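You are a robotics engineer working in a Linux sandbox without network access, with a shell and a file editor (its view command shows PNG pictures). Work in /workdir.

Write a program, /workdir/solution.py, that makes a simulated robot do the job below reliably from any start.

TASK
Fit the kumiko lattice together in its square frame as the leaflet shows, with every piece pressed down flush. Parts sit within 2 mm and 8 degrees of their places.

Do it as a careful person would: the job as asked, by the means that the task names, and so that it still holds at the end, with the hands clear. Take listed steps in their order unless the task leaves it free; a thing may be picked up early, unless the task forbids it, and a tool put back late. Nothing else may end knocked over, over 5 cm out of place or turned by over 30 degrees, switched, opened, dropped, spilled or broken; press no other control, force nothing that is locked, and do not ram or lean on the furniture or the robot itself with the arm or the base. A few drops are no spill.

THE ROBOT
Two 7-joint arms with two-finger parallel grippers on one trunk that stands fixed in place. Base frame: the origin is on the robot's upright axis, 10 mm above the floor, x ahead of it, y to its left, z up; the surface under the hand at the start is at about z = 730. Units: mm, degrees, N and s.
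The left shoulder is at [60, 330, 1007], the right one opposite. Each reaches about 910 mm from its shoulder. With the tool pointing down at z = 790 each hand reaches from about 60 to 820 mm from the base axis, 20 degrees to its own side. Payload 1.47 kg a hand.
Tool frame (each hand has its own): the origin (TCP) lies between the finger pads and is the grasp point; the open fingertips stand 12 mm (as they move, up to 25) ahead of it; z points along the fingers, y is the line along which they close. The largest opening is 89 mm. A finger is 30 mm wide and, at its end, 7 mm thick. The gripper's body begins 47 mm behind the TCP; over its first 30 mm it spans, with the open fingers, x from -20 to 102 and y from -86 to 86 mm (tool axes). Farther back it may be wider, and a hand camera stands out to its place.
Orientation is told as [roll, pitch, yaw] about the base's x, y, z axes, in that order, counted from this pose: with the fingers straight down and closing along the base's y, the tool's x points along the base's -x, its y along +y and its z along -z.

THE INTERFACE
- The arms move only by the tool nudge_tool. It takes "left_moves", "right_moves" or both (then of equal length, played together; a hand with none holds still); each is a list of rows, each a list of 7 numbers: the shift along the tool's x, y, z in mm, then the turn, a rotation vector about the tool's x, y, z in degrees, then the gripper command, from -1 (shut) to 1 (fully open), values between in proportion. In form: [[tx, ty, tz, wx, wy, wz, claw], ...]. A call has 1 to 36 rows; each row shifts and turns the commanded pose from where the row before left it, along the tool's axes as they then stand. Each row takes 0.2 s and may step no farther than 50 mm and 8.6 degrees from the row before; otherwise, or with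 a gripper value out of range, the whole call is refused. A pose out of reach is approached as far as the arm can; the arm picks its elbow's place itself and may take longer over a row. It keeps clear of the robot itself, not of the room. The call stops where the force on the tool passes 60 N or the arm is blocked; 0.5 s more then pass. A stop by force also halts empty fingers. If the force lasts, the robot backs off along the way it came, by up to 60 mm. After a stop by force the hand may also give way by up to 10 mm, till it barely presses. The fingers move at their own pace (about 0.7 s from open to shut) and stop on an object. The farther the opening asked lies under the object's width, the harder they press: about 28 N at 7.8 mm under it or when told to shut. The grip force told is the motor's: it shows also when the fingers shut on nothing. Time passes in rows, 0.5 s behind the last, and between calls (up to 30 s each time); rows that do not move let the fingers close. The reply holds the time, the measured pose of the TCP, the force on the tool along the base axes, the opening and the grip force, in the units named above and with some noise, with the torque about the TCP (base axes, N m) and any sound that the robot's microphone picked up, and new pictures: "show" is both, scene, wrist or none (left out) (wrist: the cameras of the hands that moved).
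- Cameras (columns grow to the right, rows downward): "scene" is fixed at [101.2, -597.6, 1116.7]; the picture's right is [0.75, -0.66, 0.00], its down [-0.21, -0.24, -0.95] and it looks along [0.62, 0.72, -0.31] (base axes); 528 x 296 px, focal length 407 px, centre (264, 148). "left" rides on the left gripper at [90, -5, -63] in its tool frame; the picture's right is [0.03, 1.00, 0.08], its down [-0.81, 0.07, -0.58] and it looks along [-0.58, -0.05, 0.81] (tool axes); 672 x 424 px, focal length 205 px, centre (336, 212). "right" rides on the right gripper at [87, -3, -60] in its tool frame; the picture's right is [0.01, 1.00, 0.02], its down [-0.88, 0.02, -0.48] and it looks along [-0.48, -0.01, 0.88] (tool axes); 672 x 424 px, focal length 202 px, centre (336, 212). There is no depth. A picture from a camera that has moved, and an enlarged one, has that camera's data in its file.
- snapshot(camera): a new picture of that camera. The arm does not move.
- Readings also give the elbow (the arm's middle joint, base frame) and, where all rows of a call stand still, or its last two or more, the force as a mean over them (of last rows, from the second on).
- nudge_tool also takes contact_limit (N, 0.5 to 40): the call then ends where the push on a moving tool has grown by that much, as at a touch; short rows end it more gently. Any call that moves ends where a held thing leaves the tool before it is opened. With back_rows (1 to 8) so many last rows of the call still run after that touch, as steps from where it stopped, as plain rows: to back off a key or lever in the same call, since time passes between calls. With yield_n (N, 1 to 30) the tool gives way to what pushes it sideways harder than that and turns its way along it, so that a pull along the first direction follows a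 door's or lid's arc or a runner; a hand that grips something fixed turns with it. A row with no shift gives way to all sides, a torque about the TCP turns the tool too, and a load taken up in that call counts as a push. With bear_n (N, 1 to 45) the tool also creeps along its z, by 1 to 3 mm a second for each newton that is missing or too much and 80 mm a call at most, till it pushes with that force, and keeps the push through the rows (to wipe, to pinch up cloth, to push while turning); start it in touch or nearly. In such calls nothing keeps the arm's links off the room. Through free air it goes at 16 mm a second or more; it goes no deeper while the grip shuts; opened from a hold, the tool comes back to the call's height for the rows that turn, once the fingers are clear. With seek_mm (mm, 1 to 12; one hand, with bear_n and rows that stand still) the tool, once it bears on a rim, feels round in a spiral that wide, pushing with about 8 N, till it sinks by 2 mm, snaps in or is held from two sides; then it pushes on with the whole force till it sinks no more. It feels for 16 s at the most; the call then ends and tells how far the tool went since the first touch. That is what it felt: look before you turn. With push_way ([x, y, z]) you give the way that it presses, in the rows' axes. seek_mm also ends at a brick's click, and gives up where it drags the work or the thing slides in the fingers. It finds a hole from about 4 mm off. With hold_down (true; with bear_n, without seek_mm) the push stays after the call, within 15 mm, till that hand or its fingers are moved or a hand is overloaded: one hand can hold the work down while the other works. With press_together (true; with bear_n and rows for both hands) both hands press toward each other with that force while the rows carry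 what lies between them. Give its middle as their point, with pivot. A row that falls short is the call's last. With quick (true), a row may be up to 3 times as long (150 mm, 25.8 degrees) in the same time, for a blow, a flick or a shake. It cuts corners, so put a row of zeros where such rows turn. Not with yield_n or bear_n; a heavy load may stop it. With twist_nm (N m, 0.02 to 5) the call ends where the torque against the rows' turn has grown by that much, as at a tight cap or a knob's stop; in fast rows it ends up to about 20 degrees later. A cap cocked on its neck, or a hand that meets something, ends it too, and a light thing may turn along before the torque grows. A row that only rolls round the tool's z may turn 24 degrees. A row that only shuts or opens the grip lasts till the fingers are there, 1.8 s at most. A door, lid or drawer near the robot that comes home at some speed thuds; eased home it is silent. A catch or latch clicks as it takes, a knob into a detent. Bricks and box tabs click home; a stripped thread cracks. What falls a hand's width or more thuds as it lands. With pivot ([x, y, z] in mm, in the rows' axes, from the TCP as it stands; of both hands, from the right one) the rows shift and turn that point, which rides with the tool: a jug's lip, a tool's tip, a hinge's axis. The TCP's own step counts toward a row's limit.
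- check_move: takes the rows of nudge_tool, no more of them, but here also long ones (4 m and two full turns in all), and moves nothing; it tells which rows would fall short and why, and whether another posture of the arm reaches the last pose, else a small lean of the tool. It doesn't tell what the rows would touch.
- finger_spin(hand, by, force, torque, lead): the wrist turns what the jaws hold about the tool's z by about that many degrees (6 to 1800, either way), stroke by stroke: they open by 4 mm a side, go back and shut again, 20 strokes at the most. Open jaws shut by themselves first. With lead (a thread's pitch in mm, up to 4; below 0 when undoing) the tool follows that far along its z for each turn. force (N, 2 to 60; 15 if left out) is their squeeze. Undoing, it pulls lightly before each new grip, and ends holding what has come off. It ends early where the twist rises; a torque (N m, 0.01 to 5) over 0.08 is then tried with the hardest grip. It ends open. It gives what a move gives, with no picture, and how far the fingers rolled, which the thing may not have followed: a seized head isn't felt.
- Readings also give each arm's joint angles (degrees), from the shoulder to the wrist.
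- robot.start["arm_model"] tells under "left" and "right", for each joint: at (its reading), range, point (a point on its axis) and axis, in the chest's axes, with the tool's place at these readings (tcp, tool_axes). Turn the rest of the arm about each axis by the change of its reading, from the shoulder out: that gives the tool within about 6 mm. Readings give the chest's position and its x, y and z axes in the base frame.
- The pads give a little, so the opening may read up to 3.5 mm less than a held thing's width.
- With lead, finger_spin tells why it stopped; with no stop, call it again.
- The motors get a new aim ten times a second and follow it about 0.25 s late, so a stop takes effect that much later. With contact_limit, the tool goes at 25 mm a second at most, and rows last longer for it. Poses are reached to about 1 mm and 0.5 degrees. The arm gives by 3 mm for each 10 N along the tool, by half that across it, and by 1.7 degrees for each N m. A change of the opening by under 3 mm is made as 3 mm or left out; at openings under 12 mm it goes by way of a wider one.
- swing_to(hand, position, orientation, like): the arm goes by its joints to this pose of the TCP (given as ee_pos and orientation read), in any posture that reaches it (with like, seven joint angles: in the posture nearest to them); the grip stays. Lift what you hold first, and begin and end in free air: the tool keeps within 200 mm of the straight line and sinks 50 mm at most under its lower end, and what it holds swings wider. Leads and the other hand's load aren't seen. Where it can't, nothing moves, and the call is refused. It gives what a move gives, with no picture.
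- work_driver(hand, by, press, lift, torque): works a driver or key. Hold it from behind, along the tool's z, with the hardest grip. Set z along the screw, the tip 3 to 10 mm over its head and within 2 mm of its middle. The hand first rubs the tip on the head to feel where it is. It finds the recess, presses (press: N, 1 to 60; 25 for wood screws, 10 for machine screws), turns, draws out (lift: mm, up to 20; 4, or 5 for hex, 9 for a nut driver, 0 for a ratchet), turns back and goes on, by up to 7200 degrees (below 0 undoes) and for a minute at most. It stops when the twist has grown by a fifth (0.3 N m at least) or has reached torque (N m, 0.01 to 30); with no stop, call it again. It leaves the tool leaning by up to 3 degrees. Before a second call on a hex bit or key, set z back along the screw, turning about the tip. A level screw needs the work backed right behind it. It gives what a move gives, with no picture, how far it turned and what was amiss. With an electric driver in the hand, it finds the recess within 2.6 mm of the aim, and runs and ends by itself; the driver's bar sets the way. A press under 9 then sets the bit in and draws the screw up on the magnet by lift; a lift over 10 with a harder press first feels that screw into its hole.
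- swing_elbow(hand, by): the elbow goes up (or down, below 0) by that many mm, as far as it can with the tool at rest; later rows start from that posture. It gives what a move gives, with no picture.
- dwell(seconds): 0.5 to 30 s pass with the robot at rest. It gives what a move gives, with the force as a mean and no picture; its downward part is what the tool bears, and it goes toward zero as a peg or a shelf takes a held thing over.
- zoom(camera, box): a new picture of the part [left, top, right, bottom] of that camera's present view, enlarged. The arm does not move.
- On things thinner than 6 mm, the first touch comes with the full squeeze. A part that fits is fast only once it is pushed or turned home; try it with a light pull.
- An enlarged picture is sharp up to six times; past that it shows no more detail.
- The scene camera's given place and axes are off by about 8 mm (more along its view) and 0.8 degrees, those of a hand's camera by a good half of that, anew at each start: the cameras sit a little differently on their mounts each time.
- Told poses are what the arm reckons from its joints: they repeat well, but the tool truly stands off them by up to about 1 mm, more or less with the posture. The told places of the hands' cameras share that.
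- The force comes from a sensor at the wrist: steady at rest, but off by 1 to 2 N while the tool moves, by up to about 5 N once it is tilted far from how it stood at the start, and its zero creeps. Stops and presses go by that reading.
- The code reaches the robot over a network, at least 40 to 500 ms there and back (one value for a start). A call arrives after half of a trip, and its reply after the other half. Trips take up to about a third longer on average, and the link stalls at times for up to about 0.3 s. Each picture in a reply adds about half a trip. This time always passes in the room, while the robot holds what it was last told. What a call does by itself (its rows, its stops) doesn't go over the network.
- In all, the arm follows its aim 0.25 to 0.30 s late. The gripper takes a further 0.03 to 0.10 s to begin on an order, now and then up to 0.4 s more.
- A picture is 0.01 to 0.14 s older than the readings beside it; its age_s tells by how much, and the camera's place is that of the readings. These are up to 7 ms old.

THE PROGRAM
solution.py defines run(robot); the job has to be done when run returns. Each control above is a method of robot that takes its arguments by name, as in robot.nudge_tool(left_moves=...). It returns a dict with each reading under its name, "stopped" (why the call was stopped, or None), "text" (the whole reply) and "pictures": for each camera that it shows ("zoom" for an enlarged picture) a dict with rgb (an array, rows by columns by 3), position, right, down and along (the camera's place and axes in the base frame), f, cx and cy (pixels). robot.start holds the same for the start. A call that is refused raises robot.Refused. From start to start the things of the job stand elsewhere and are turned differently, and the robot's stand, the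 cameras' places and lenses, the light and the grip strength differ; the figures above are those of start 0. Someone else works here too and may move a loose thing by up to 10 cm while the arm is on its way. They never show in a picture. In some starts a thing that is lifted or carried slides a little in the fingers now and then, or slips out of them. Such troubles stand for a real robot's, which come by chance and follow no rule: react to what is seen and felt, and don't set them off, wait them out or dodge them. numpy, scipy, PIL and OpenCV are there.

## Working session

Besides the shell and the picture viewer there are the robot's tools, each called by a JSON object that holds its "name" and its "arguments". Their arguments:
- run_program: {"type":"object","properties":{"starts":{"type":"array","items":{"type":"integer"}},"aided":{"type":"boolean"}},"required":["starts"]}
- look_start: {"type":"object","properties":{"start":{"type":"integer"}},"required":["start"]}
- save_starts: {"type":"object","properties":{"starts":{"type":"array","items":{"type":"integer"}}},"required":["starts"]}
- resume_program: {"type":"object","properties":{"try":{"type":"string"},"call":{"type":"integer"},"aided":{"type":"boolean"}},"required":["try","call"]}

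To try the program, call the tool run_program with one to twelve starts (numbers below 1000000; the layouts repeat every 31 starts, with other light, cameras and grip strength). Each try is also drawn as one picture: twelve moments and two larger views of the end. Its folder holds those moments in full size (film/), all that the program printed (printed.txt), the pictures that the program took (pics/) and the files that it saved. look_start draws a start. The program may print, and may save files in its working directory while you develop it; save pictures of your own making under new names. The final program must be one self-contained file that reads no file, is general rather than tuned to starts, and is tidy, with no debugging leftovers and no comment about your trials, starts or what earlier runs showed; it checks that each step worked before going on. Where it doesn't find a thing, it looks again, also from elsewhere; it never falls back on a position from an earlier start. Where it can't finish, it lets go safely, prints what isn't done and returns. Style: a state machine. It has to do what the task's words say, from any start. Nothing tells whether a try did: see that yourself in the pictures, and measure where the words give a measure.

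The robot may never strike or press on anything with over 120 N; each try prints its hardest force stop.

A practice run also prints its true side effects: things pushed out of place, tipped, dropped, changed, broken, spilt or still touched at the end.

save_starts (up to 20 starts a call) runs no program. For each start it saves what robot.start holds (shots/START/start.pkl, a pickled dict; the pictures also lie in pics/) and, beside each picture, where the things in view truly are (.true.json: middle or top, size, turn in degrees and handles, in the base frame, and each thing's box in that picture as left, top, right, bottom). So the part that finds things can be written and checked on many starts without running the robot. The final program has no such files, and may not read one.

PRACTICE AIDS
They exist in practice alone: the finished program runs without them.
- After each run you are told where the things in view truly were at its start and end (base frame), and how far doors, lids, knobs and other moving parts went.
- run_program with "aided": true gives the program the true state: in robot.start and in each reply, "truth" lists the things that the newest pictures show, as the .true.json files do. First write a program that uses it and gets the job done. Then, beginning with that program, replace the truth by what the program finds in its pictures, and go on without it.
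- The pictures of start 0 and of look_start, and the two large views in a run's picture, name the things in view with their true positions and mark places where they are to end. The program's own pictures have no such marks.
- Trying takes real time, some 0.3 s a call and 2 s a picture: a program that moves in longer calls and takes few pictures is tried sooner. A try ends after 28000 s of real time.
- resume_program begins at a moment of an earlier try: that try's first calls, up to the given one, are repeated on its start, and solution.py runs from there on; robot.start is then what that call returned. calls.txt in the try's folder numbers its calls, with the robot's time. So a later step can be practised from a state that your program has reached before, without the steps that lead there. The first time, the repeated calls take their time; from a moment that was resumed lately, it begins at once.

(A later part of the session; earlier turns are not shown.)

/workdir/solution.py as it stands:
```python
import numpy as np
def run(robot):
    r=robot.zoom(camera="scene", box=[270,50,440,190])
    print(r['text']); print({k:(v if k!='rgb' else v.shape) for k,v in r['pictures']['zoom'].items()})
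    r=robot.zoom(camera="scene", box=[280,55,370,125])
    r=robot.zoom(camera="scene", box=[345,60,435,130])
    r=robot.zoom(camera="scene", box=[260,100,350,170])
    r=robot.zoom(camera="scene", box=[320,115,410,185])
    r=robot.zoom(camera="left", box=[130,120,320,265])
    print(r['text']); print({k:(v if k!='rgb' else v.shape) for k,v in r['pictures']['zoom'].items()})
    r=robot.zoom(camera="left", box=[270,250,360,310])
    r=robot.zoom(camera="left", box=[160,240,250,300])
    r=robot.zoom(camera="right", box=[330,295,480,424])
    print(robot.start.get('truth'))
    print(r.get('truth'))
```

{"name": "run_program", "arguments": {"starts": [0], "aided": true}}

```text
start 0: the program ran to its end; ended at 4 s after 9 calls; force stops 0; side effects: none; picture: runs/003_start0/film.png
truly, at the start (base frame, mm): lattice frame middle [692.0, 75.0, 755.0], turned -90.0 degrees; long bar middle [692.0, 227.0, 749.0], turned 0.0 degrees; long bar middle [702.0, 268.0, 749.0], turned 1.0 degrees; long bar middle [676.0, 297.0, 749.0], turned 6.0 degrees; long bar middle [678.0, 347.0, 749.0], turned 0.0 degrees; cross piece middle [724.0, -92.0, 749.0], turned 3.0 degrees; cross piece middle [747.0, -117.0, 749.0], turned 0.0 degrees; cross piece middle [794.0, -249.0, 749.0], turned -179.0 degrees; cross piece middle [741.0, -203.0, 749.0], turned 40.0 degrees; cross piece middle [640.0, -72.0, 749.0], turned 3.0 degrees; cross piece middle [626.0, -115.0, 749.0], turned 1.0 degrees; cross piece middle [642.0, -142.0, 749.0], turned 4.0 degrees; cross piece middle [628.0, -197.0, 749.0], turned 169.0 degrees; green diamond middle [546.0, 455.0, 745.0], turned 50.0 degrees; green diamond middle [641.0, 412.0, 749.0], turned -115.0 degrees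; green diamond middle [730.0, 405.0, 749.0], turned -17.0 degrees
truly, at the end (base frame, mm): lattice frame middle [692.0, 75.0, 755.0], turned -90.0 degrees; long bar middle [692.0, 227.0, 749.0], turned 0.0 degrees; long bar middle [702.0, 268.0, 749.0], turned 1.0 degrees; long bar middle [676.0, 297.0, 749.0], turned 6.0 degrees; long bar middle [678.0, 347.0, 749.0], turned 0.0 degrees; cross piece middle [724.0, -92.0, 749.0], turned 3.0 degrees; cross piece middle [747.0, -117.0, 749.0], turned 0.0 degrees; cross piece middle [794.0, -249.0, 749.0], turned -179.0 degrees; cross piece middle [741.0, -203.0, 749.0], turned 40.0 degrees; cross piece middle [640.0, -72.0, 749.0], turned 3.0 degrees; cross piece middle [626.0, -115.0, 749.0], turned 1.0 degrees; cross piece middle [642.0, -142.0, 749.0], turned 4.0 degrees; cross piece middle [628.0, -197.0, 749.0], turned 169.0 degrees; green diamond middle [546.0, 455.0, 745.0], turned 50.0 degrees; green diamond middle [641.0, 412.0, 749.0], turned -115.0 degrees; green diamond middle [730.0, 405.0, 749.0], turned -17.0 degrees
41.0, 412.0, 749.0], 'size': [61.0, 61.0, 19.0], 'yaw': -115.0, 'tilt': 0, 'foot_top_z': [739.0, 758.0]}, {'name': 'green diamond', 'centre': [730.0, 405.0, 749.0], 'size': [61.0, 61.0, 19.0], 'yaw': -17.0, 'tilt': 0, 'foot_top_z': [739.0, 758.0]}]
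[{'name': 'lattice frame', 'centre': [692.0, 75.0, 755.0], 'size': [246.0, 246.0, 31.0], 'yaw': -90.0, 'tilt': 0, 'foot_top_z': [739.0, 770.0]}, {'name': 'long bar', 'centre': [692.0, 227.0, 749.0], 'size': [219.0, 10.0, 19.0], 'yaw': 0.0, 'tilt': 0, 'foot_top_z': [739.0, 758.0]}, {'name': 'long bar', 'centre': [702.0, 268.0, 749.0], 'size': [219.0, 10.0, 19.0], 'yaw': 1.0, 'tilt': 0, 'foot_top_z': [739.0, 758.0]}, {'name': 'long bar', 'centre': [676.0, 297.0, 749.0], 'size': [219.0, 10.0, 19.0], 'yaw': 6.0, 'tilt': 180, 'foot_top_z': [739.0, 758.0]}, {'name': 'long bar', 'centre': [678.0, 347.0, 749.0], 'size': [219.0, 10.0, 19.0], 'yaw': 0.0, 'tilt': 180, 'foot_top_z': [739.0, 758.0]}, {'name': 'cross piece', 'centre': [724.0, -92.0, 749.0], 'size': [86.0, 7.0, 19.0], 'yaw': 3.0, 'tilt': 0, 'foot_top_z': [739.0, 758.0]}, {'name': 'cross piece', 'centre': [747.0, -117.0, 749.0], 'size': [86.0, 7.0, 19.0], 'yaw': 0.0, 'tilt': 0, 'foot_top_z': [739.0, 758.0]}, {'name': 'cross piece', 'centre': [794.0, -249.0, 749.0], 'size': [86.0, 7.0, 19.0], 'yaw': -179.0, 'tilt': 0, 'foot_top_z': [739.0, 758.0]}, {'name': 'cross piece', 'centre': [741.0, -203.0, 749.0], 'size': [86.0, 7.0, 19.0], 'yaw': 40.0, 'tilt': 0, 'foot_top_z': [739.0, 758.0]}, {'name': 'cross piece', 'centre': [640.0, -72.0, 749.0], 'size': [86.0, 7.0, 19.0], 'yaw': 3.0, 'tilt': 180, 'foot_top_z': [739.0, 758.0]}, {'name': 'cross piece', 'centre': [626.0, -115.0, 749.0], 'size': [86.0, 7.0, 19.0], 'yaw': 1.0, 'tilt': 180, 'foot_top_z': [739.0, 758.0]}, {'name': 'cross piece', 'centre': [642.0, -142.0, 749.0], 'size': [86.0, 7.0, 19.0], 'yaw': 4.0, 'tilt': 180, 'foot_top_z': [739.0, 758.0]}, {'name': 'cross piece', 'centre': [628.0, -197.0, 749.0], 'size': [86.0, 7.0, 19.0], 'yaw': 169.0, 'tilt': 180, 'foot_top_z':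 [739.0, 758.0]}, {'name': 'green diamond', 'centre': [546.0, 455.0, 745.0], 'size': [61.0, 61.0, 19.0], 'yaw': 50.0, 'tilt': 11, 'foot_top_z': [728.0, 762.0]}, {'name': 'green diamond', 'centre': [641.0, 412.0, 749.0], 'size': [61.0, 61.0, 19.0], 'yaw': -115.0, 'tilt': 0, 'foot_top_z': [739.0, 758.0]}, {'name': 'green diamond', 'centre': [730.0, 405.0, 749.0], 'size': [61.0, 61.0, 19.0], 'yaw': -17.0, 'tilt': 0, 'foot_top_z': [739.0, 758.0]}]
```

```bash
cd /workdir && ls -R runs/003_start0 | head -60; head -c 3000 runs/003_start0/printed.txt; cat runs/003_start0/calls.txt
```

```text
runs/003_start0:
calls.txt
film
film.png
pics
printed.txt
solution.py

runs/003_start0/film:
00_0s.png
01_0s.png
02_0s.png
03_0s.png
04_0s.png
05_0s.png
06_4s.png
07_4s.png
08_4s.png
09_4s.png
10_4s.png
11_4s.png

runs/003_start0/pics:
000_left.json
000_left.png
000_right.json
000_right.png
000_scene.json
000_scene.png
001_zoom.json
001_zoom.png
002_zoom.json
002_zoom.png
003_zoom.json
003_zoom.png
004_zoom.json
004_zoom.png
005_zoom.json
005_zoom.png
006_zoom.json
006_zoom.png
007_zoom.json
007_zoom.png
008_zoom.json
008_zoom.png
009_zoom.json
009_zoom.png
2.11 times; it has an f, cx and cy of its own
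{'position': array([ 101.2, -597.6, 1116.7]), 'right': array([ 0.7546, -0.6562,  0.    ]), 'down': array([-0.2059, -0.2368, -0.9495]), 'along': array([ 0.623 ,  0.7165, -0.3137]), 'f': 859.7, 'cx': 71.6, 'cy': 207.2, 'age_s': 0.022, 'rgb': (296, 528, 3)}
2.92 times; it has an f, cx and cy of its own
{'position': array([ 475.2,  279.3, 1071. ]), 'right': array([-0.0316,  0.9963, -0.08  ]), 'down': array([0.8117, 0.0723, 0.5794]), 'along': array([ 0.5831, -0.0466, -0.8111]), 'f': 599.1, 'cx': 660.6, 'cy': 269.0, 'age_s': 0.03, 'rgb': (424, 672, 3)}
[{'name': 'lattice frame', 'centre': [692.0, 75.0, 755.0], 'size': [246.0, 246.0, 31.0], 'yaw': -90.0, 'tilt': 0, 'foot_top_z': [739.0, 770.0]}, {'name': 'long bar', 'centre': [692.0, 227.0, 749.0], 'size': [219.0, 10.0, 19.0], 'yaw': 0.0, 'tilt': 0, 'foot_top_z': [739.0, 758.0]}, {'name': 'long bar', 'centre': [702.0, 268.0, 749.0], 'size': [219.0, 10.0, 19.0], 'yaw': 1.0, 'tilt': 0, 'foot_top_z': [739.0, 758.0]}, {'name': 'long bar', 'centre': [676.0, 297.0, 749.0], 'size': [219.0, 10.0, 19.0], 'yaw': 6.0, 'tilt': 180, 'foot_top_z': [739.0, 758.0]}, {'name': 'long bar', 'centre': [678.0, 347.0, 749.0], 'size': [219.0, 10.0, 19.0], 'yaw': 0.0, 'tilt': 180, 'foot_top_z': [739.0, 758.0]}, {'name': 'cross piece', 'centre': [724.0, -92.0, 749.0], 'size': [86.0, 7.0, 19.0], 'yaw': 3.0, 'tilt': 0, 'foot_top_z': [739.0, 758.0]}, {'name': 'cross piece', 'centre': [747.0, -117.0, 749.0], 'size': [86.0, 7.0, 19.0], 'yaw': 0.0, 'tilt': 0, 'foot_top_z': [739.0, 758.0]}, {'name': 'cross piece', 'centre': [794.0, -249.0, 749.0], 'size': [86.0, 7.0, 19.0], 'yaw': -179.0, 'tilt': 0, 'foot_top_z': [739.0, 758.0]}, {'name': 'cross piece', 'centre': [741.0, -203.0, 749.0], 'size': [86.0, 7.0, 19.0], 'yaw': 40.0, 'tilt': 0, 'foot_top_z': [739.0, 758.0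]}, {'name': 'cross piece', 'centre': [640.0, -72.0, 749.0], 'size': [86.0, 7.0, 19.0], 'yaw': 3.0, 'tilt': 180, 'foot_top_z': [739.0, 758.0]}, {'name': 'cross piece', 'centre': [626.0, -115.0, 749.0], 'size': [86.0, 7.0, 19.0], 'yaw': 1.0, 'tilt': 180, 'foot_top_z': [739.0, 758.0]}, {'name': 'cross piece', 'centre': [642.0, -142.0, 749.0], 'size': [86.0, 7.0, 19.0], 'yaw': 4.0, 'tilt': 180, 'foot_top_z': [739.0, 758.0]}, {'name': 'cross piece', 'centre': [628.0, -197.0, 749.0], 'size': [86.0, 7.0, 19.0], 'yaw': 169.0, 'tilt': 180, 'foot_top_z': [739.0, 758.0]}, {'name': 'green diamond', 'centre': [546.0, 455.0, 745.0], 'size': [61.0, 61.0, 19.0], 'yaw': 50.0, 'tilt': 11, 'foot_top_z': [728.0, 762.0]}, {'name': 'green diamond', 'centre': [641.0, 412.0, 749.0], 'size': [61.0, 61.0, 19.0], 'yaw': -115.0, 'tilt': 0, 'foot_top_z': [739.0, 758.0]}, {'name': 'green diamond', 'centre': [730.0, 405.0, 749.0], 'size': [61.0, 61.0, 19.0], 'yaw': -17.0, 'tilt': 0, 'foot_top_z': [739.0, 758.0]}]
[{'name': 'lattice frame', 'centre': [692.0, 75.0, 755.0], 'size': [246.0, 246.0, 31.0], 'yaw': -90.0, 'tilt': 0, 'foot_top_z': [739.0, 770.0]}, {'nam1 0.2 s zoom
2 0.6 s zoom
3 1.0 s zoom
4 1.4 s zoom
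5 1.8 s zoom
6 2.2 s zoom
7 2.6 s zoom
8 3.0 s zoom
9 3.4 s zoom
```

```bash
cd /workdir && mkdir -p tools view && cat > tools/mont.py <<'EOF'
import sys
from PIL import Image
def mont(out, files, cols=2, scale=1.0, rot=False):
    ims=[Image.open(f).convert('RGB') for f in files]
    if rot: ims=[i.rotate(180) for i in ims]
    ims=[i.resize((int(i.width*scale),int(i.height*scale)),Image.LANCZOS) for i in ims]
    w=max(i.width for i in ims);h=max(i.height for i in ims)
    rows=(len(ims)+cols-1)//cols
    M=Image.new('RGB',(w*cols,h*rows))
    for k,i in enumerate(ims): M.paste(i,((k%cols)*w,(k//cols)*h))
    M.save(out)
if __name__=='__main__':
    a=sys.argv[1:]
    rot='-r' in a
    a=[x for x in a if x!='-r']
    mont(a[0],a[3:],int(a[1]),float(a[2]),rot)
EOF
P=runs/003_start0/pics; python3 tools/mont.py view/a.png 2 1.5 $P/002_zoom.png $P/003_zoom.png $P/004_zoom.png $P/005_zoom.png; python3 tools/mont.py -r view/b.png 2 1 $P/006_zoom.png $P/007_zoom.png $P/008_zoom.png $P/009_zoom.png
```

```text
(no output)
```

View /workdir/view/a.png

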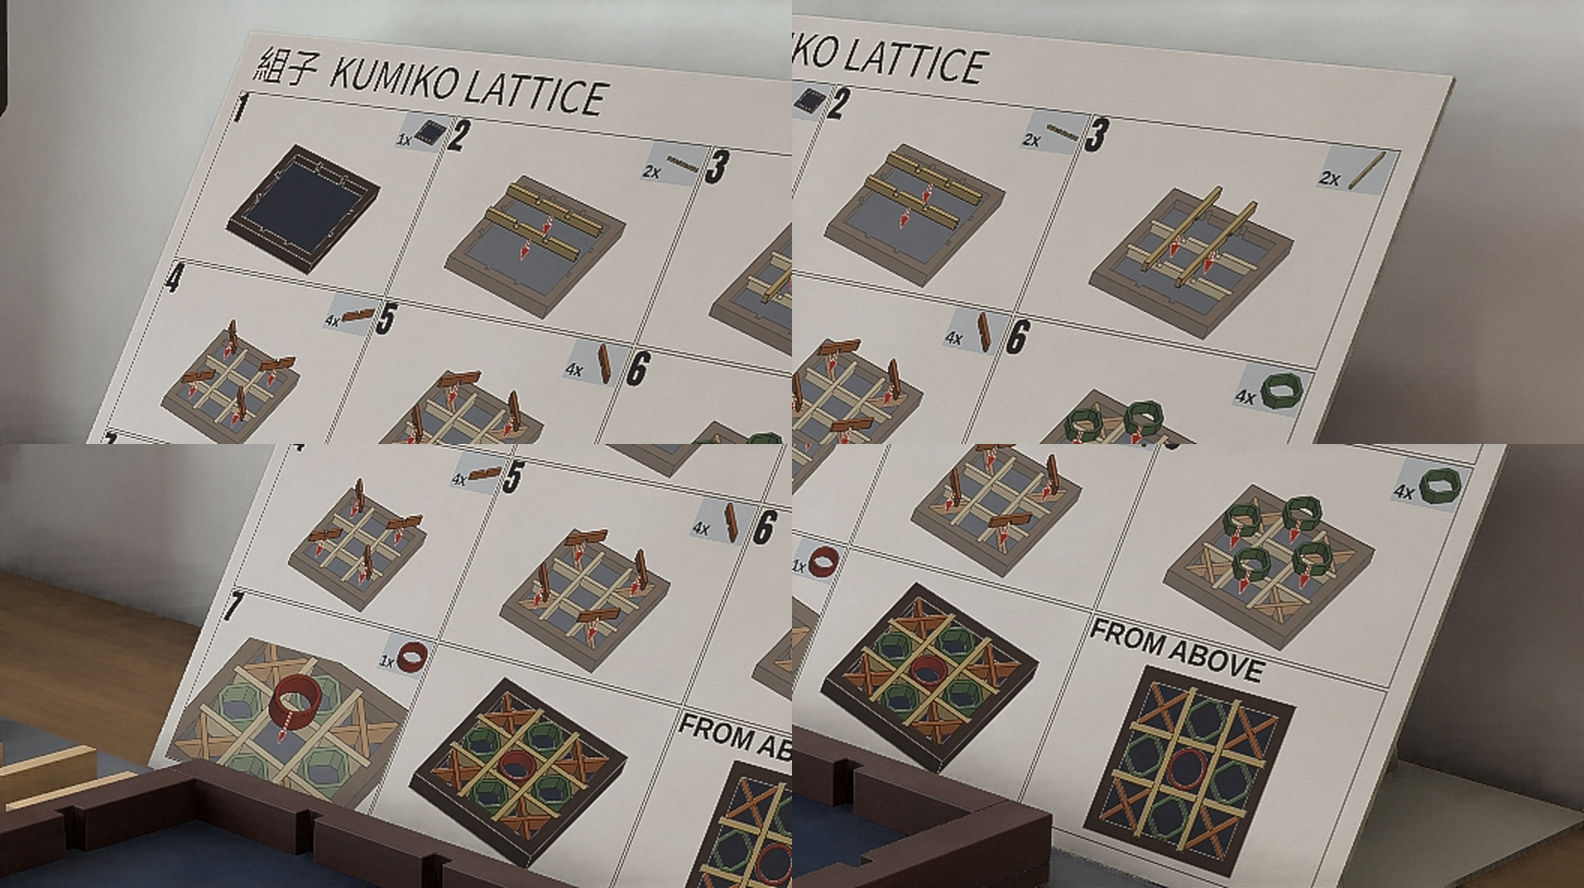

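View /workdir/view/b.png

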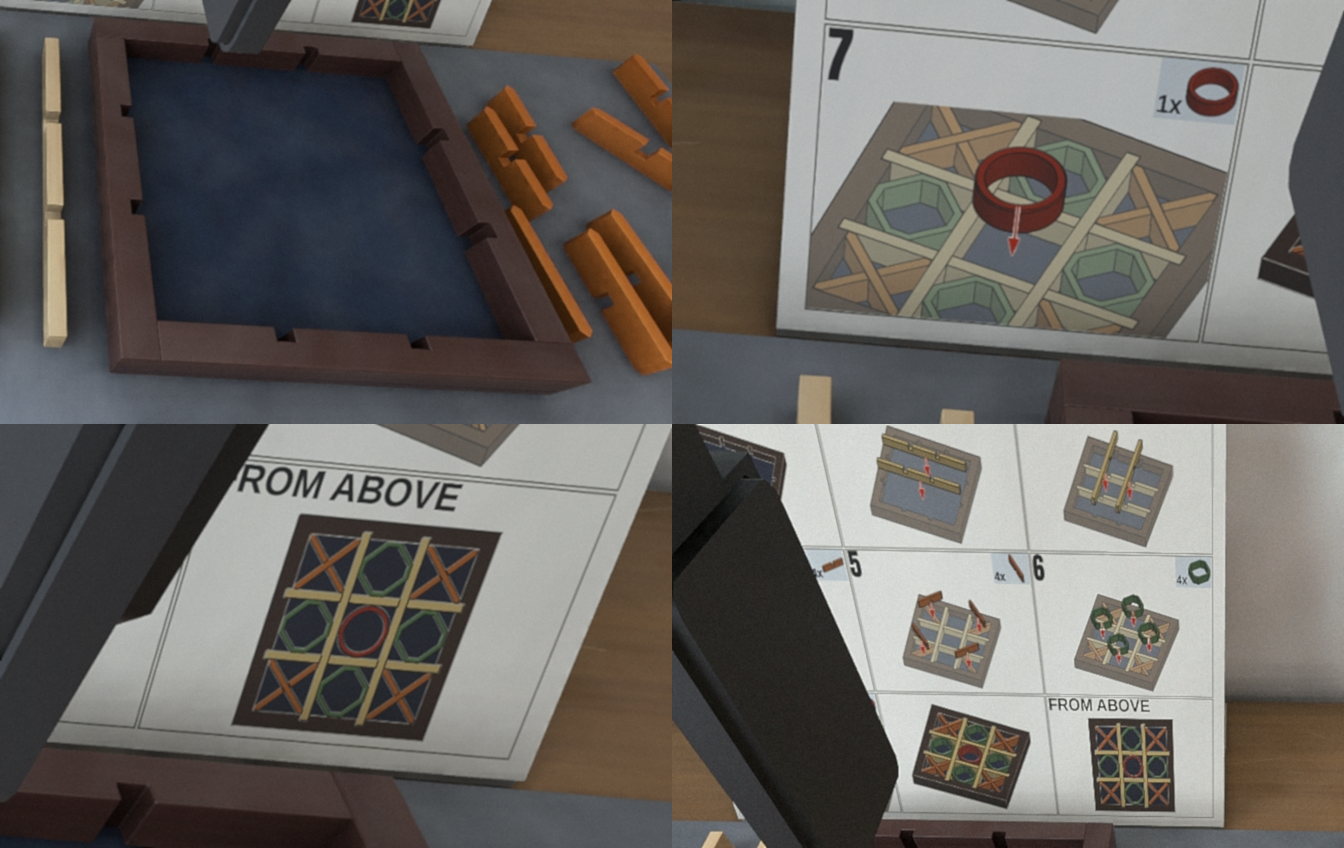

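View /workdir/runs/003_start0/film.png

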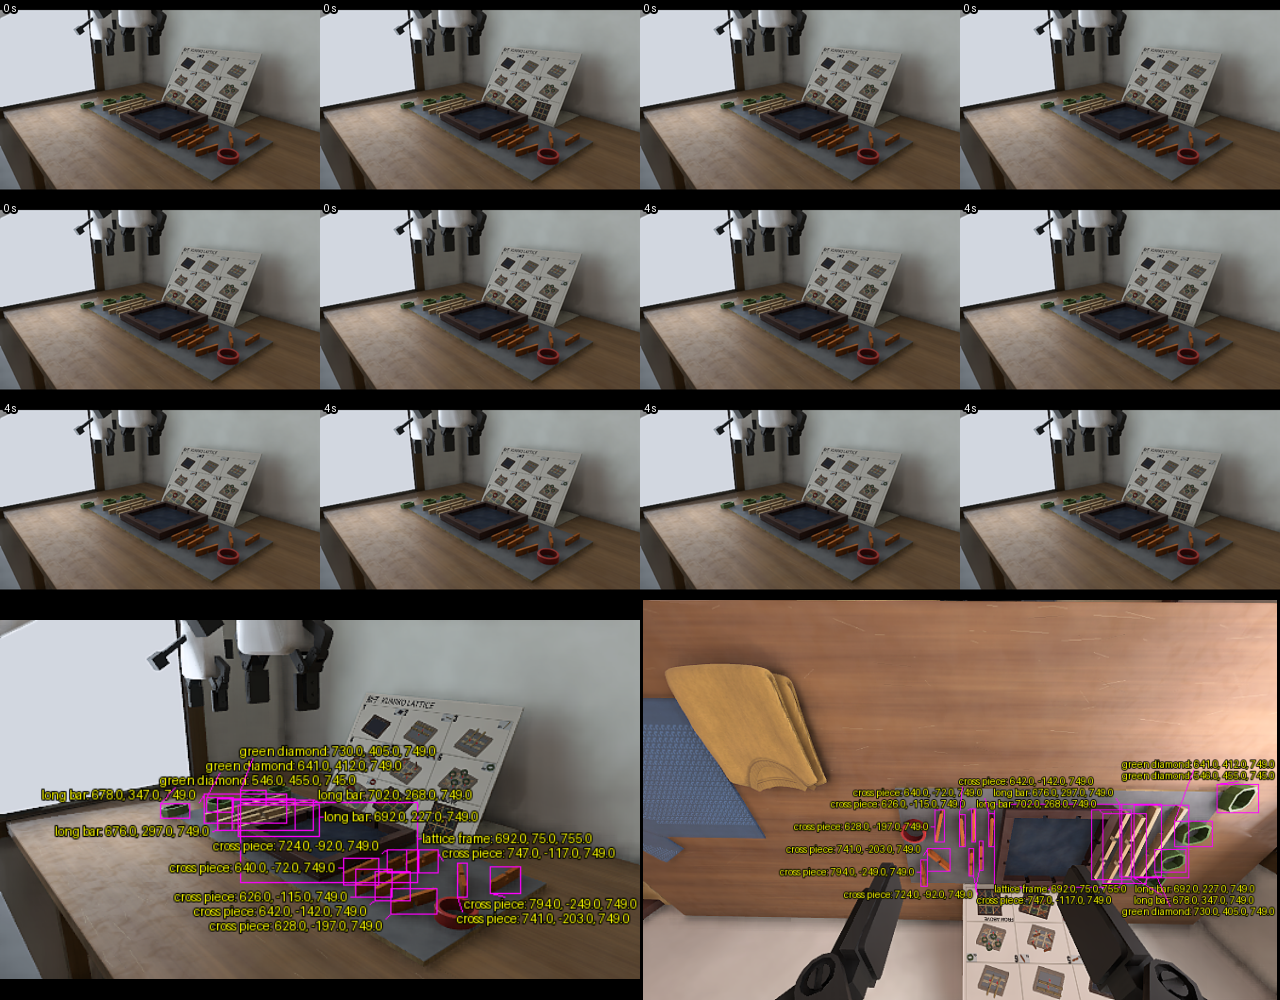

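```bash
cd /workdir && python3 tools/mont.py -r view/a.png 3 0.9 $(for s in 1 2 3 4 5 6 7 8 9 10 11 0; do echo shots/$s/pics/000_left.png; done); python3 tools/mont.py -r view/b.png 3 0.9 $(for s in 1 2 3 4 5 6 7 8 9 10 11 0; do echo shots/$s/pics/000_right.png; done);  python3 tools/mont.py view/c.png 3 1 $(for s in 1 2 3 4 5 6 7 8 9 10 11 0; do echo shots/$s/pics/000_scene.png; done)
python3 - <<'EOF'
import pickle,numpy as np
np.set_printoptions(precision=3,suppress=True)
for s in range(12):
    d=pickle.load(open(f'/workdir/shots/{s}/start.pkl','rb'))
    print(s,d['left_ee_pos'],d['left_joint angles'],d['right_ee_pos'],d['right_joint angles'])
    for c in ['left','right']:
        p=d['pictures'][c]; print('    ',c,p['position']-np.array(d[c+'_ee_pos']),p['along'],p['f'])
    p=d['pictures']['scene']; print('    scene',p['position'],p['along'],p['f'])
EOF
python3 -c "import cv2,scipy,numpy;print(cv2.__version__,scipy.__version__,numpy.__version__)"; python3 -c "import matplotlib" ; python3 -c "import numba"; which gcc
```

```text
0 [564.8, 283.5, 1008.0] [-64.1, 47.4, 97.3, 99.8, -47.0, 88.6, -141.9] [443.4, -132.5, 1058.9] [58.6, -10.7, -28.5, 111.8, -5.2, 77.7, -148.3]
     left [-89.6  -4.2  63. ] [ 0.583 -0.047 -0.811] 204.9
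     right [-87.4  -2.4  59.2] [ 0.485 -0.01  -0.875] 202.0
    scene [ 101.2 -597.6 1116.7] [ 0.623  0.717 -0.314] 406.6
1 [423.4, 187.1, 1070.9] [72.7, -24.4, -41.3, 116.9, -15.9, 82.3, -143.7] [500.7, -249.5, 1002.2] [97.0, -29.0, -73.7, 115.5, -28.8, 75.3, -146.4]
     left [-90.6   0.1  61.6] [ 0.552 -0.007 -0.834] 176.6
     right [-86.5  -2.5  61.8] [ 0.517  0.066 -0.853] 202.1
    scene [  -44.2 -1005.5  1211.2] [ 0.55   0.786 -0.282] 406.6
2 [421.8, 191.5, 1065.3] [72.3, -25.4, -41.3, 118.4, -16.7, 81.6, -143.6] [353.1, -169.5, 1095.8] [61.1, -30.9, -23.5, 121.6, -11.8, 87.3, -138.7]
     left [-91.7  -3.4  60.6] [ 0.443 -0.029 -0.896] 200.8
     right [-89.1  -2.6  58.8] [ 0.459  0.018 -0.888] 177.1
    scene [ 113.1 -782.4 1216.6] [ 0.538  0.753 -0.378] 406.6
3 [419.3, 196.1, 1049.2] [71.9, -26.6, -41.7, 121.6, -17.6, 79.4, -143.3] [345.9, -610.6, 1097.9] [-21.8, -15.8, -19.1, 110.8, -5.1, 84.2, 140.3]
     left [-92.3  -2.1  62.4] [ 0.508 -0.031 -0.861] 167.3
     right [-84.4   2.8  60.9] [ 0.558 -0.007 -0.83 ] 181.0
    scene [  423.7 -1099.3  1126.5] [ 0.242  0.943 -0.23 ] 406.6
4 [362.0, 149.1, 1086.3] [49.9, -25.5, -14.6, 121.0, -6.3, 83.8, -142.8] [552.7, -278.1, 998.9] [114.2, -49.3, -80.5, 103.4, -48.5, 88.3, -139.5]
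     left [-90.5   5.9  59.3] [ 0.516 -0.037 -0.856] 177.3
     right [-87.8  -1.5  63.8] [ 0.544 -0.019 -0.839] 169.6
    scene [ -183.6 -1023.4  1257.2] [ 0.621  0.72  -0.31 ] 406.6
5 [596.9, 251.1, 987.5] [127.2, -45.2, -93.4, 94.0, -45.4, 84.8, -142.3] [450.2, -238.3, 1077.1] [89.2, -35.0, -56.2, 112.8, -28.5, 88.8, -140.6]
     left [-89.8   2.2  64.1] [ 0.48   0.034 -0.877] 188.3
     right [-90.9   1.1  65.4] [ 0.475 -0.035 -0.879] 208.9
    scene [ 132.3 -714.4 1207.8] [ 0.559  0.711 -0.427] 406.6
6 [428.4, 176.0, 1063.8] [73.3, -22.1, -41.9, 116.6, -14.8, 80.5, -144.0] [352.6, -603.3, 1027.1] [-36.0, -15.1, -6.3, 122.6, -1.7, 72.5, 138.4]
     left [-86.4  -1.1  63.9] [ 0.494 -0.05  -0.868] 177.9
     right [-90.1  -5.4  61.1] [ 0.532  0.025 -0.846] 202.6
    scene [ 372.5  133.8 1883.7] [ 0.243 -0.164 -0.956] 379.6
7 [399.2, 233.9, 1056.8] [69.4, -35.0, -40.1, 125.0, -21.8, 83.6, -142.7] [391.7, -554.3, 1066.8] [-66.1, -17.4, 27.3, 116.2, 8.0, 79.6, 138.7]
     left [-88.9   3.1  64.9] [ 0.44  -0.062 -0.896] 181.0
     right [-91.    6.6  63.9] [ 0.534  0.068 -0.843] 179.0
    scene [  448.7 -1004.9  1194.9] [ 0.169  0.944 -0.283] 406.6
8 [419.6, 195.7, 1074.8] [38.2, -19.1, -14.8, 117.8, -4.7, 80.8, -154.9] [418.8, -197.3, 1030.2] [80.3, -30.9, -48.4, 124.3, -23.0, 78.3, -138.8]
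     left [-92.7   5.9  61.4] [ 0.545 -0.037 -0.837] 207.2
     right [-92.9  -1.4  61.7] [ 0.569 -0.041 -0.821] 189.3
    scene [  19.2 -619.  1174.4] [ 0.689  0.628 -0.362] 406.6
9 [368.2, 132.5, 1089.8] [44.1, -22.0, -9.2, 118.2, -3.4, 83.5, -144.0] [465.5, -187.1, 1033.8] [97.4, -28.2, -64.4, 114.9, -25.7, 79.2, -139.0]
     left [-92.7  -2.3  62.5] [ 0.55  -0.066 -0.833] 183.7
     right [-93.4   3.8  61.1] [ 0.473  0.024 -0.881] 201.5
    scene [  -52.  -1043.9  1152.7] [ 0.572  0.791 -0.215] 406.6
10 [296.0, 504.9, 1085.1] [-54.2, -36.8, 12.0, 129.1, 7.2, 87.2, 135.1] [391.5, -247.3, 1051.1] [63.3, -35.8, -36.9, 127.7, -20.7, 82.8, -145.2]
     left [-86.   -5.4  62. ] [ 0.552  0.053 -0.832] 207.4
     right [-90.1   5.9  59.6] [ 0.578  0.065 -0.813] 185.7
    scene [-137.8 -755.5 1122.4] [ 0.777  0.57  -0.266] 406.6
11 [392.2, 245.9, 1092.4] [59.7, -32.9, -32.7, 120.6, -17.1, 88.0, -148.0] [384.5, -73.6, 1053.5] [41.9, -12.8, -3.2, 116.2, -0.7, 76.6, -141.0]
     left [-89.3   2.3  62.8] [ 0.566 -0.056 -0.823] 170.9
     right [-91.5  -2.9  59.4] [ 0.447 -0.034 -0.894] 182.3
    scene [  44.9 -911.2 1397.2] [ 0.521  0.732 -0.439] 406.6
4.12.0 1.16.1 2.3.5Traceback (most recent call last):
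  File "<string>", line 1, in <module>
    import matplotlib
ModuleNotFoundError: No module named 'matplotlib'
Traceback (most recent call last):
  File "<string>", line 1, in <module>
    import numba
ModuleNotFoundError: No module named 'numba'
which: no gcc in (/usr/local/sbin:/usr/local/bin:/usr/sbin:/usr/bin:/sbin:/bin)
```

View /workdir/view/a.png

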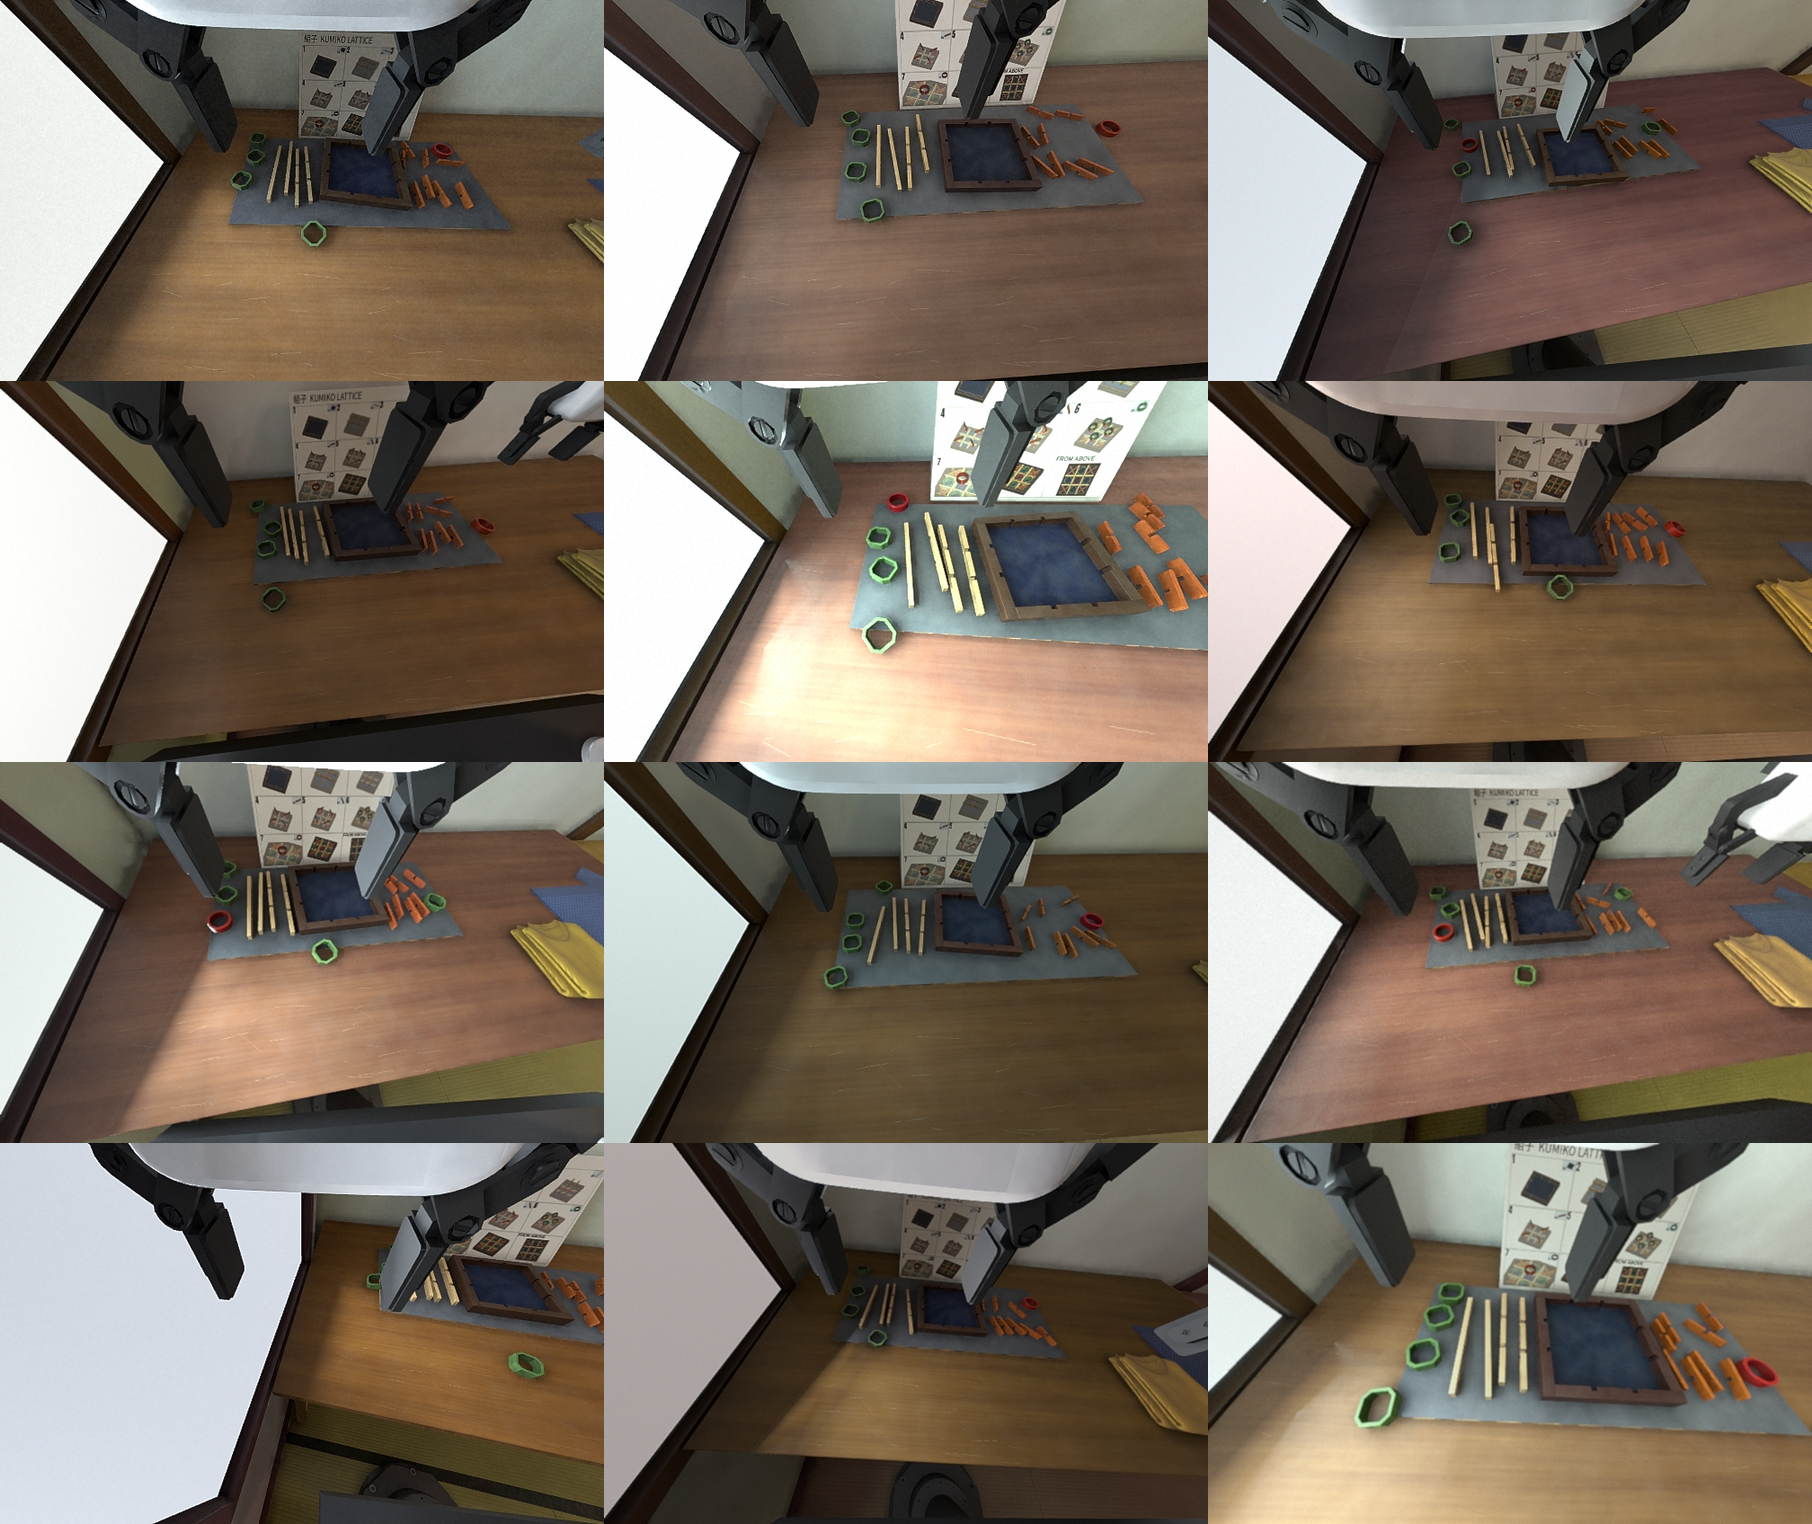

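View /workdir/view/b.png

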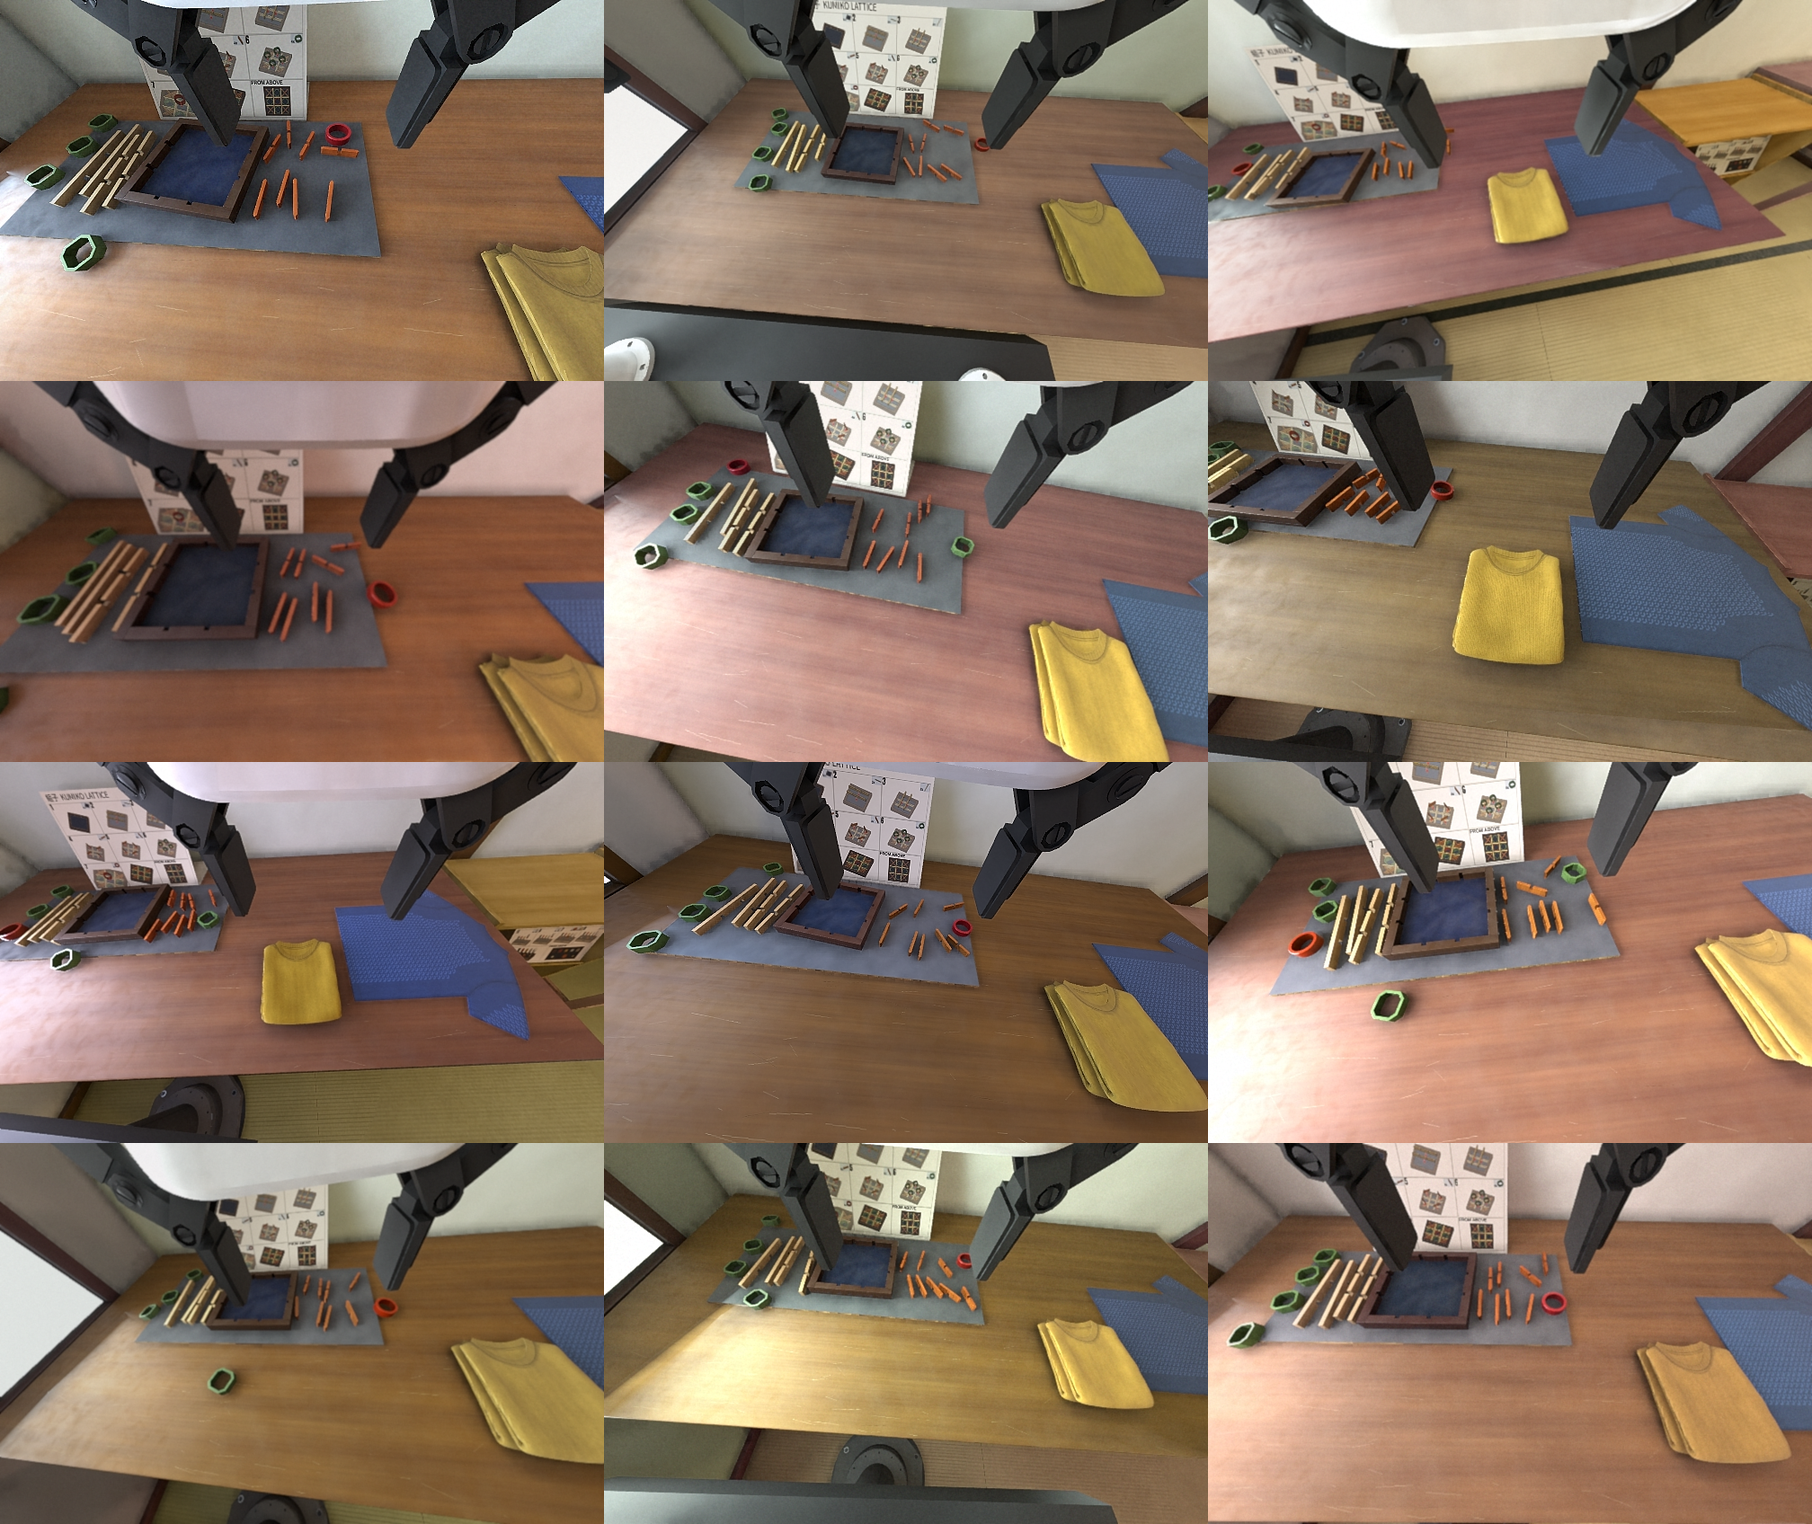

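```bash
cd /workdir && mkdir -p dev && cat > dev/base0.py <<'EOF'
import numpy as np, time, pickle
from scipy.spatial.transform import Rotation as Rot
np.set_printoptions(precision=2,suppress=True,linewidth=200)
R0=np.diag([-1.,1,-1])
def rpy(r,p,y): return Rot.from_euler('xyz',[r,p,y],degrees=True).as_matrix()@R0
class Arm:
    def __init__(s,robot,h):
        s.robot=robot;s.h=h;s.upd(robot.start);s.claw=s.open/89*2-1
        s.claw=min(1,s.claw)
    def upd(s,r):
        s.r=r;h=s.h
        s.p=np.array(r[h+'_ee_pos']);s.o=np.array(r[h+'_orientation']);s.R=rpy(*s.o);s.open=r[h+'_opening'];s.F=np.array(r[h+'_force']);s.M=np.array(r[h+'_moment']);s.q=np.array(r[h+'_joint angles'])
    def rows(s,p,R,step=40,astep=8,p0=None,R_0=None):
        p0=s.p if p0 is None else p0; Ra=s.R if R_0 is None else R_0
        d=np.array(p)-p0;w=Rot.from_matrix(Ra.T@R).as_rotvec(degrees=True)
        n=int(max(1,np.ceil(np.linalg.norm(d)/step),np.ceil(np.linalg.norm(w)/astep)))
        out=[]
        for i in range(n):
            Ri=Ra@Rot.from_rotvec(w*i/n,degrees=True).as_matrix()
            out.append([*(Ri.T@d/n),*(w/n),s.claw])
        return [[float(x) for x in r] for r in out]
    def run(s,rows,**k):
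        t=time.time()
        r=s.robot.nudge_tool(**{s.h+'_moves':rows},**k);s.upd(r)
        print(s.h,'t',r['clock'],'p',s.p,'o',s.o,'F',s.F,'M',s.M,'op',s.open,r[s.h+'_gripper_force'],'q',s.q,r['stopped'],'rt %.1f'%(time.time()-t))
        return r
    def go(s,p,o=(0,0,0),step=40,**k):
        print('->',np.array(p),o)
        return s.run(s.rows(p,rpy(*o),step),**k)
    def grip(s,w,n=1,**k):
        s.claw=float(np.clip(w/89*2-1,-1,1));return s.run([[0,0,0,0,0,0,s.claw]]*n,**k)
    def snap(s):
        s.pic=s.robot.snapshot(camera=s.h)['pictures'][s.h];return s.pic
    def zoomat(s,P,z):
        c=s.pic;d=np.array(P)-c['position'];u=c['cx']+c['f']*d@c['right']/(d@c['along']);v=c['cy']+c['f']*d@c['down']/(d@c['along'])
        w=336/z;h=212/z;u=np.clip(u,w,672-w);v=np.clip(v,h,424-h)
        return s.robot.zoom(camera=s.h,box=[float(u-w),float(v-h),float(u+w),float(v+h)])['pictures']['zoom']
EOF
cat dev/base0.py > solution.py; cat >> solution.py <<'EOF'
def run(robot):
    L=Arm(robot,'left');R=Arm(robot,'right')
    R.go([450,-350,1000])
    r=L.go([680,75,860]);print(r['text'])
    L.go([680,75,860])
    L.snap()
    L.go([680,75,800]);L.snap()
    L.zoomat([588,75+36,770],4)
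    L.zoomat([692-36,75+106,770],6)
    L.zoomat([692+106,75+36,765],6)
    L.go([680,250,800]);L.snap()
    L.zoomat([692-36,227,758],5)
    L.zoomat([692-109,227,758],4)
    L.go([690,230,800],(0,0,60));L.snap()
    L.zoomat([692-36,227,752],5)
    L.zoomat([692-109,227,752],3)
    L.go([660,412,800]);L.snap()
    L.zoomat([641,412,755],3)
    L.grip(0);L.snap();L.zoomat(L.p,3)
    L.grip(20);L.snap();L.zoomat(L.p,3)
    L.go([500,412,950])
    R.go([660,-120,950])
    R.go([660,-120,800]);R.snap()
    R.zoomat([626,-115,755],2.5)
    R.go([741,-203,800],(0,0,-40));R.snap()
    R.zoomat([741,-203,750],4)
    R.go([660,-260,800],(0,0,0));R.snap()
    R.zoomat([655,-260,750],3)
EOF
```

```text
(no output)
```

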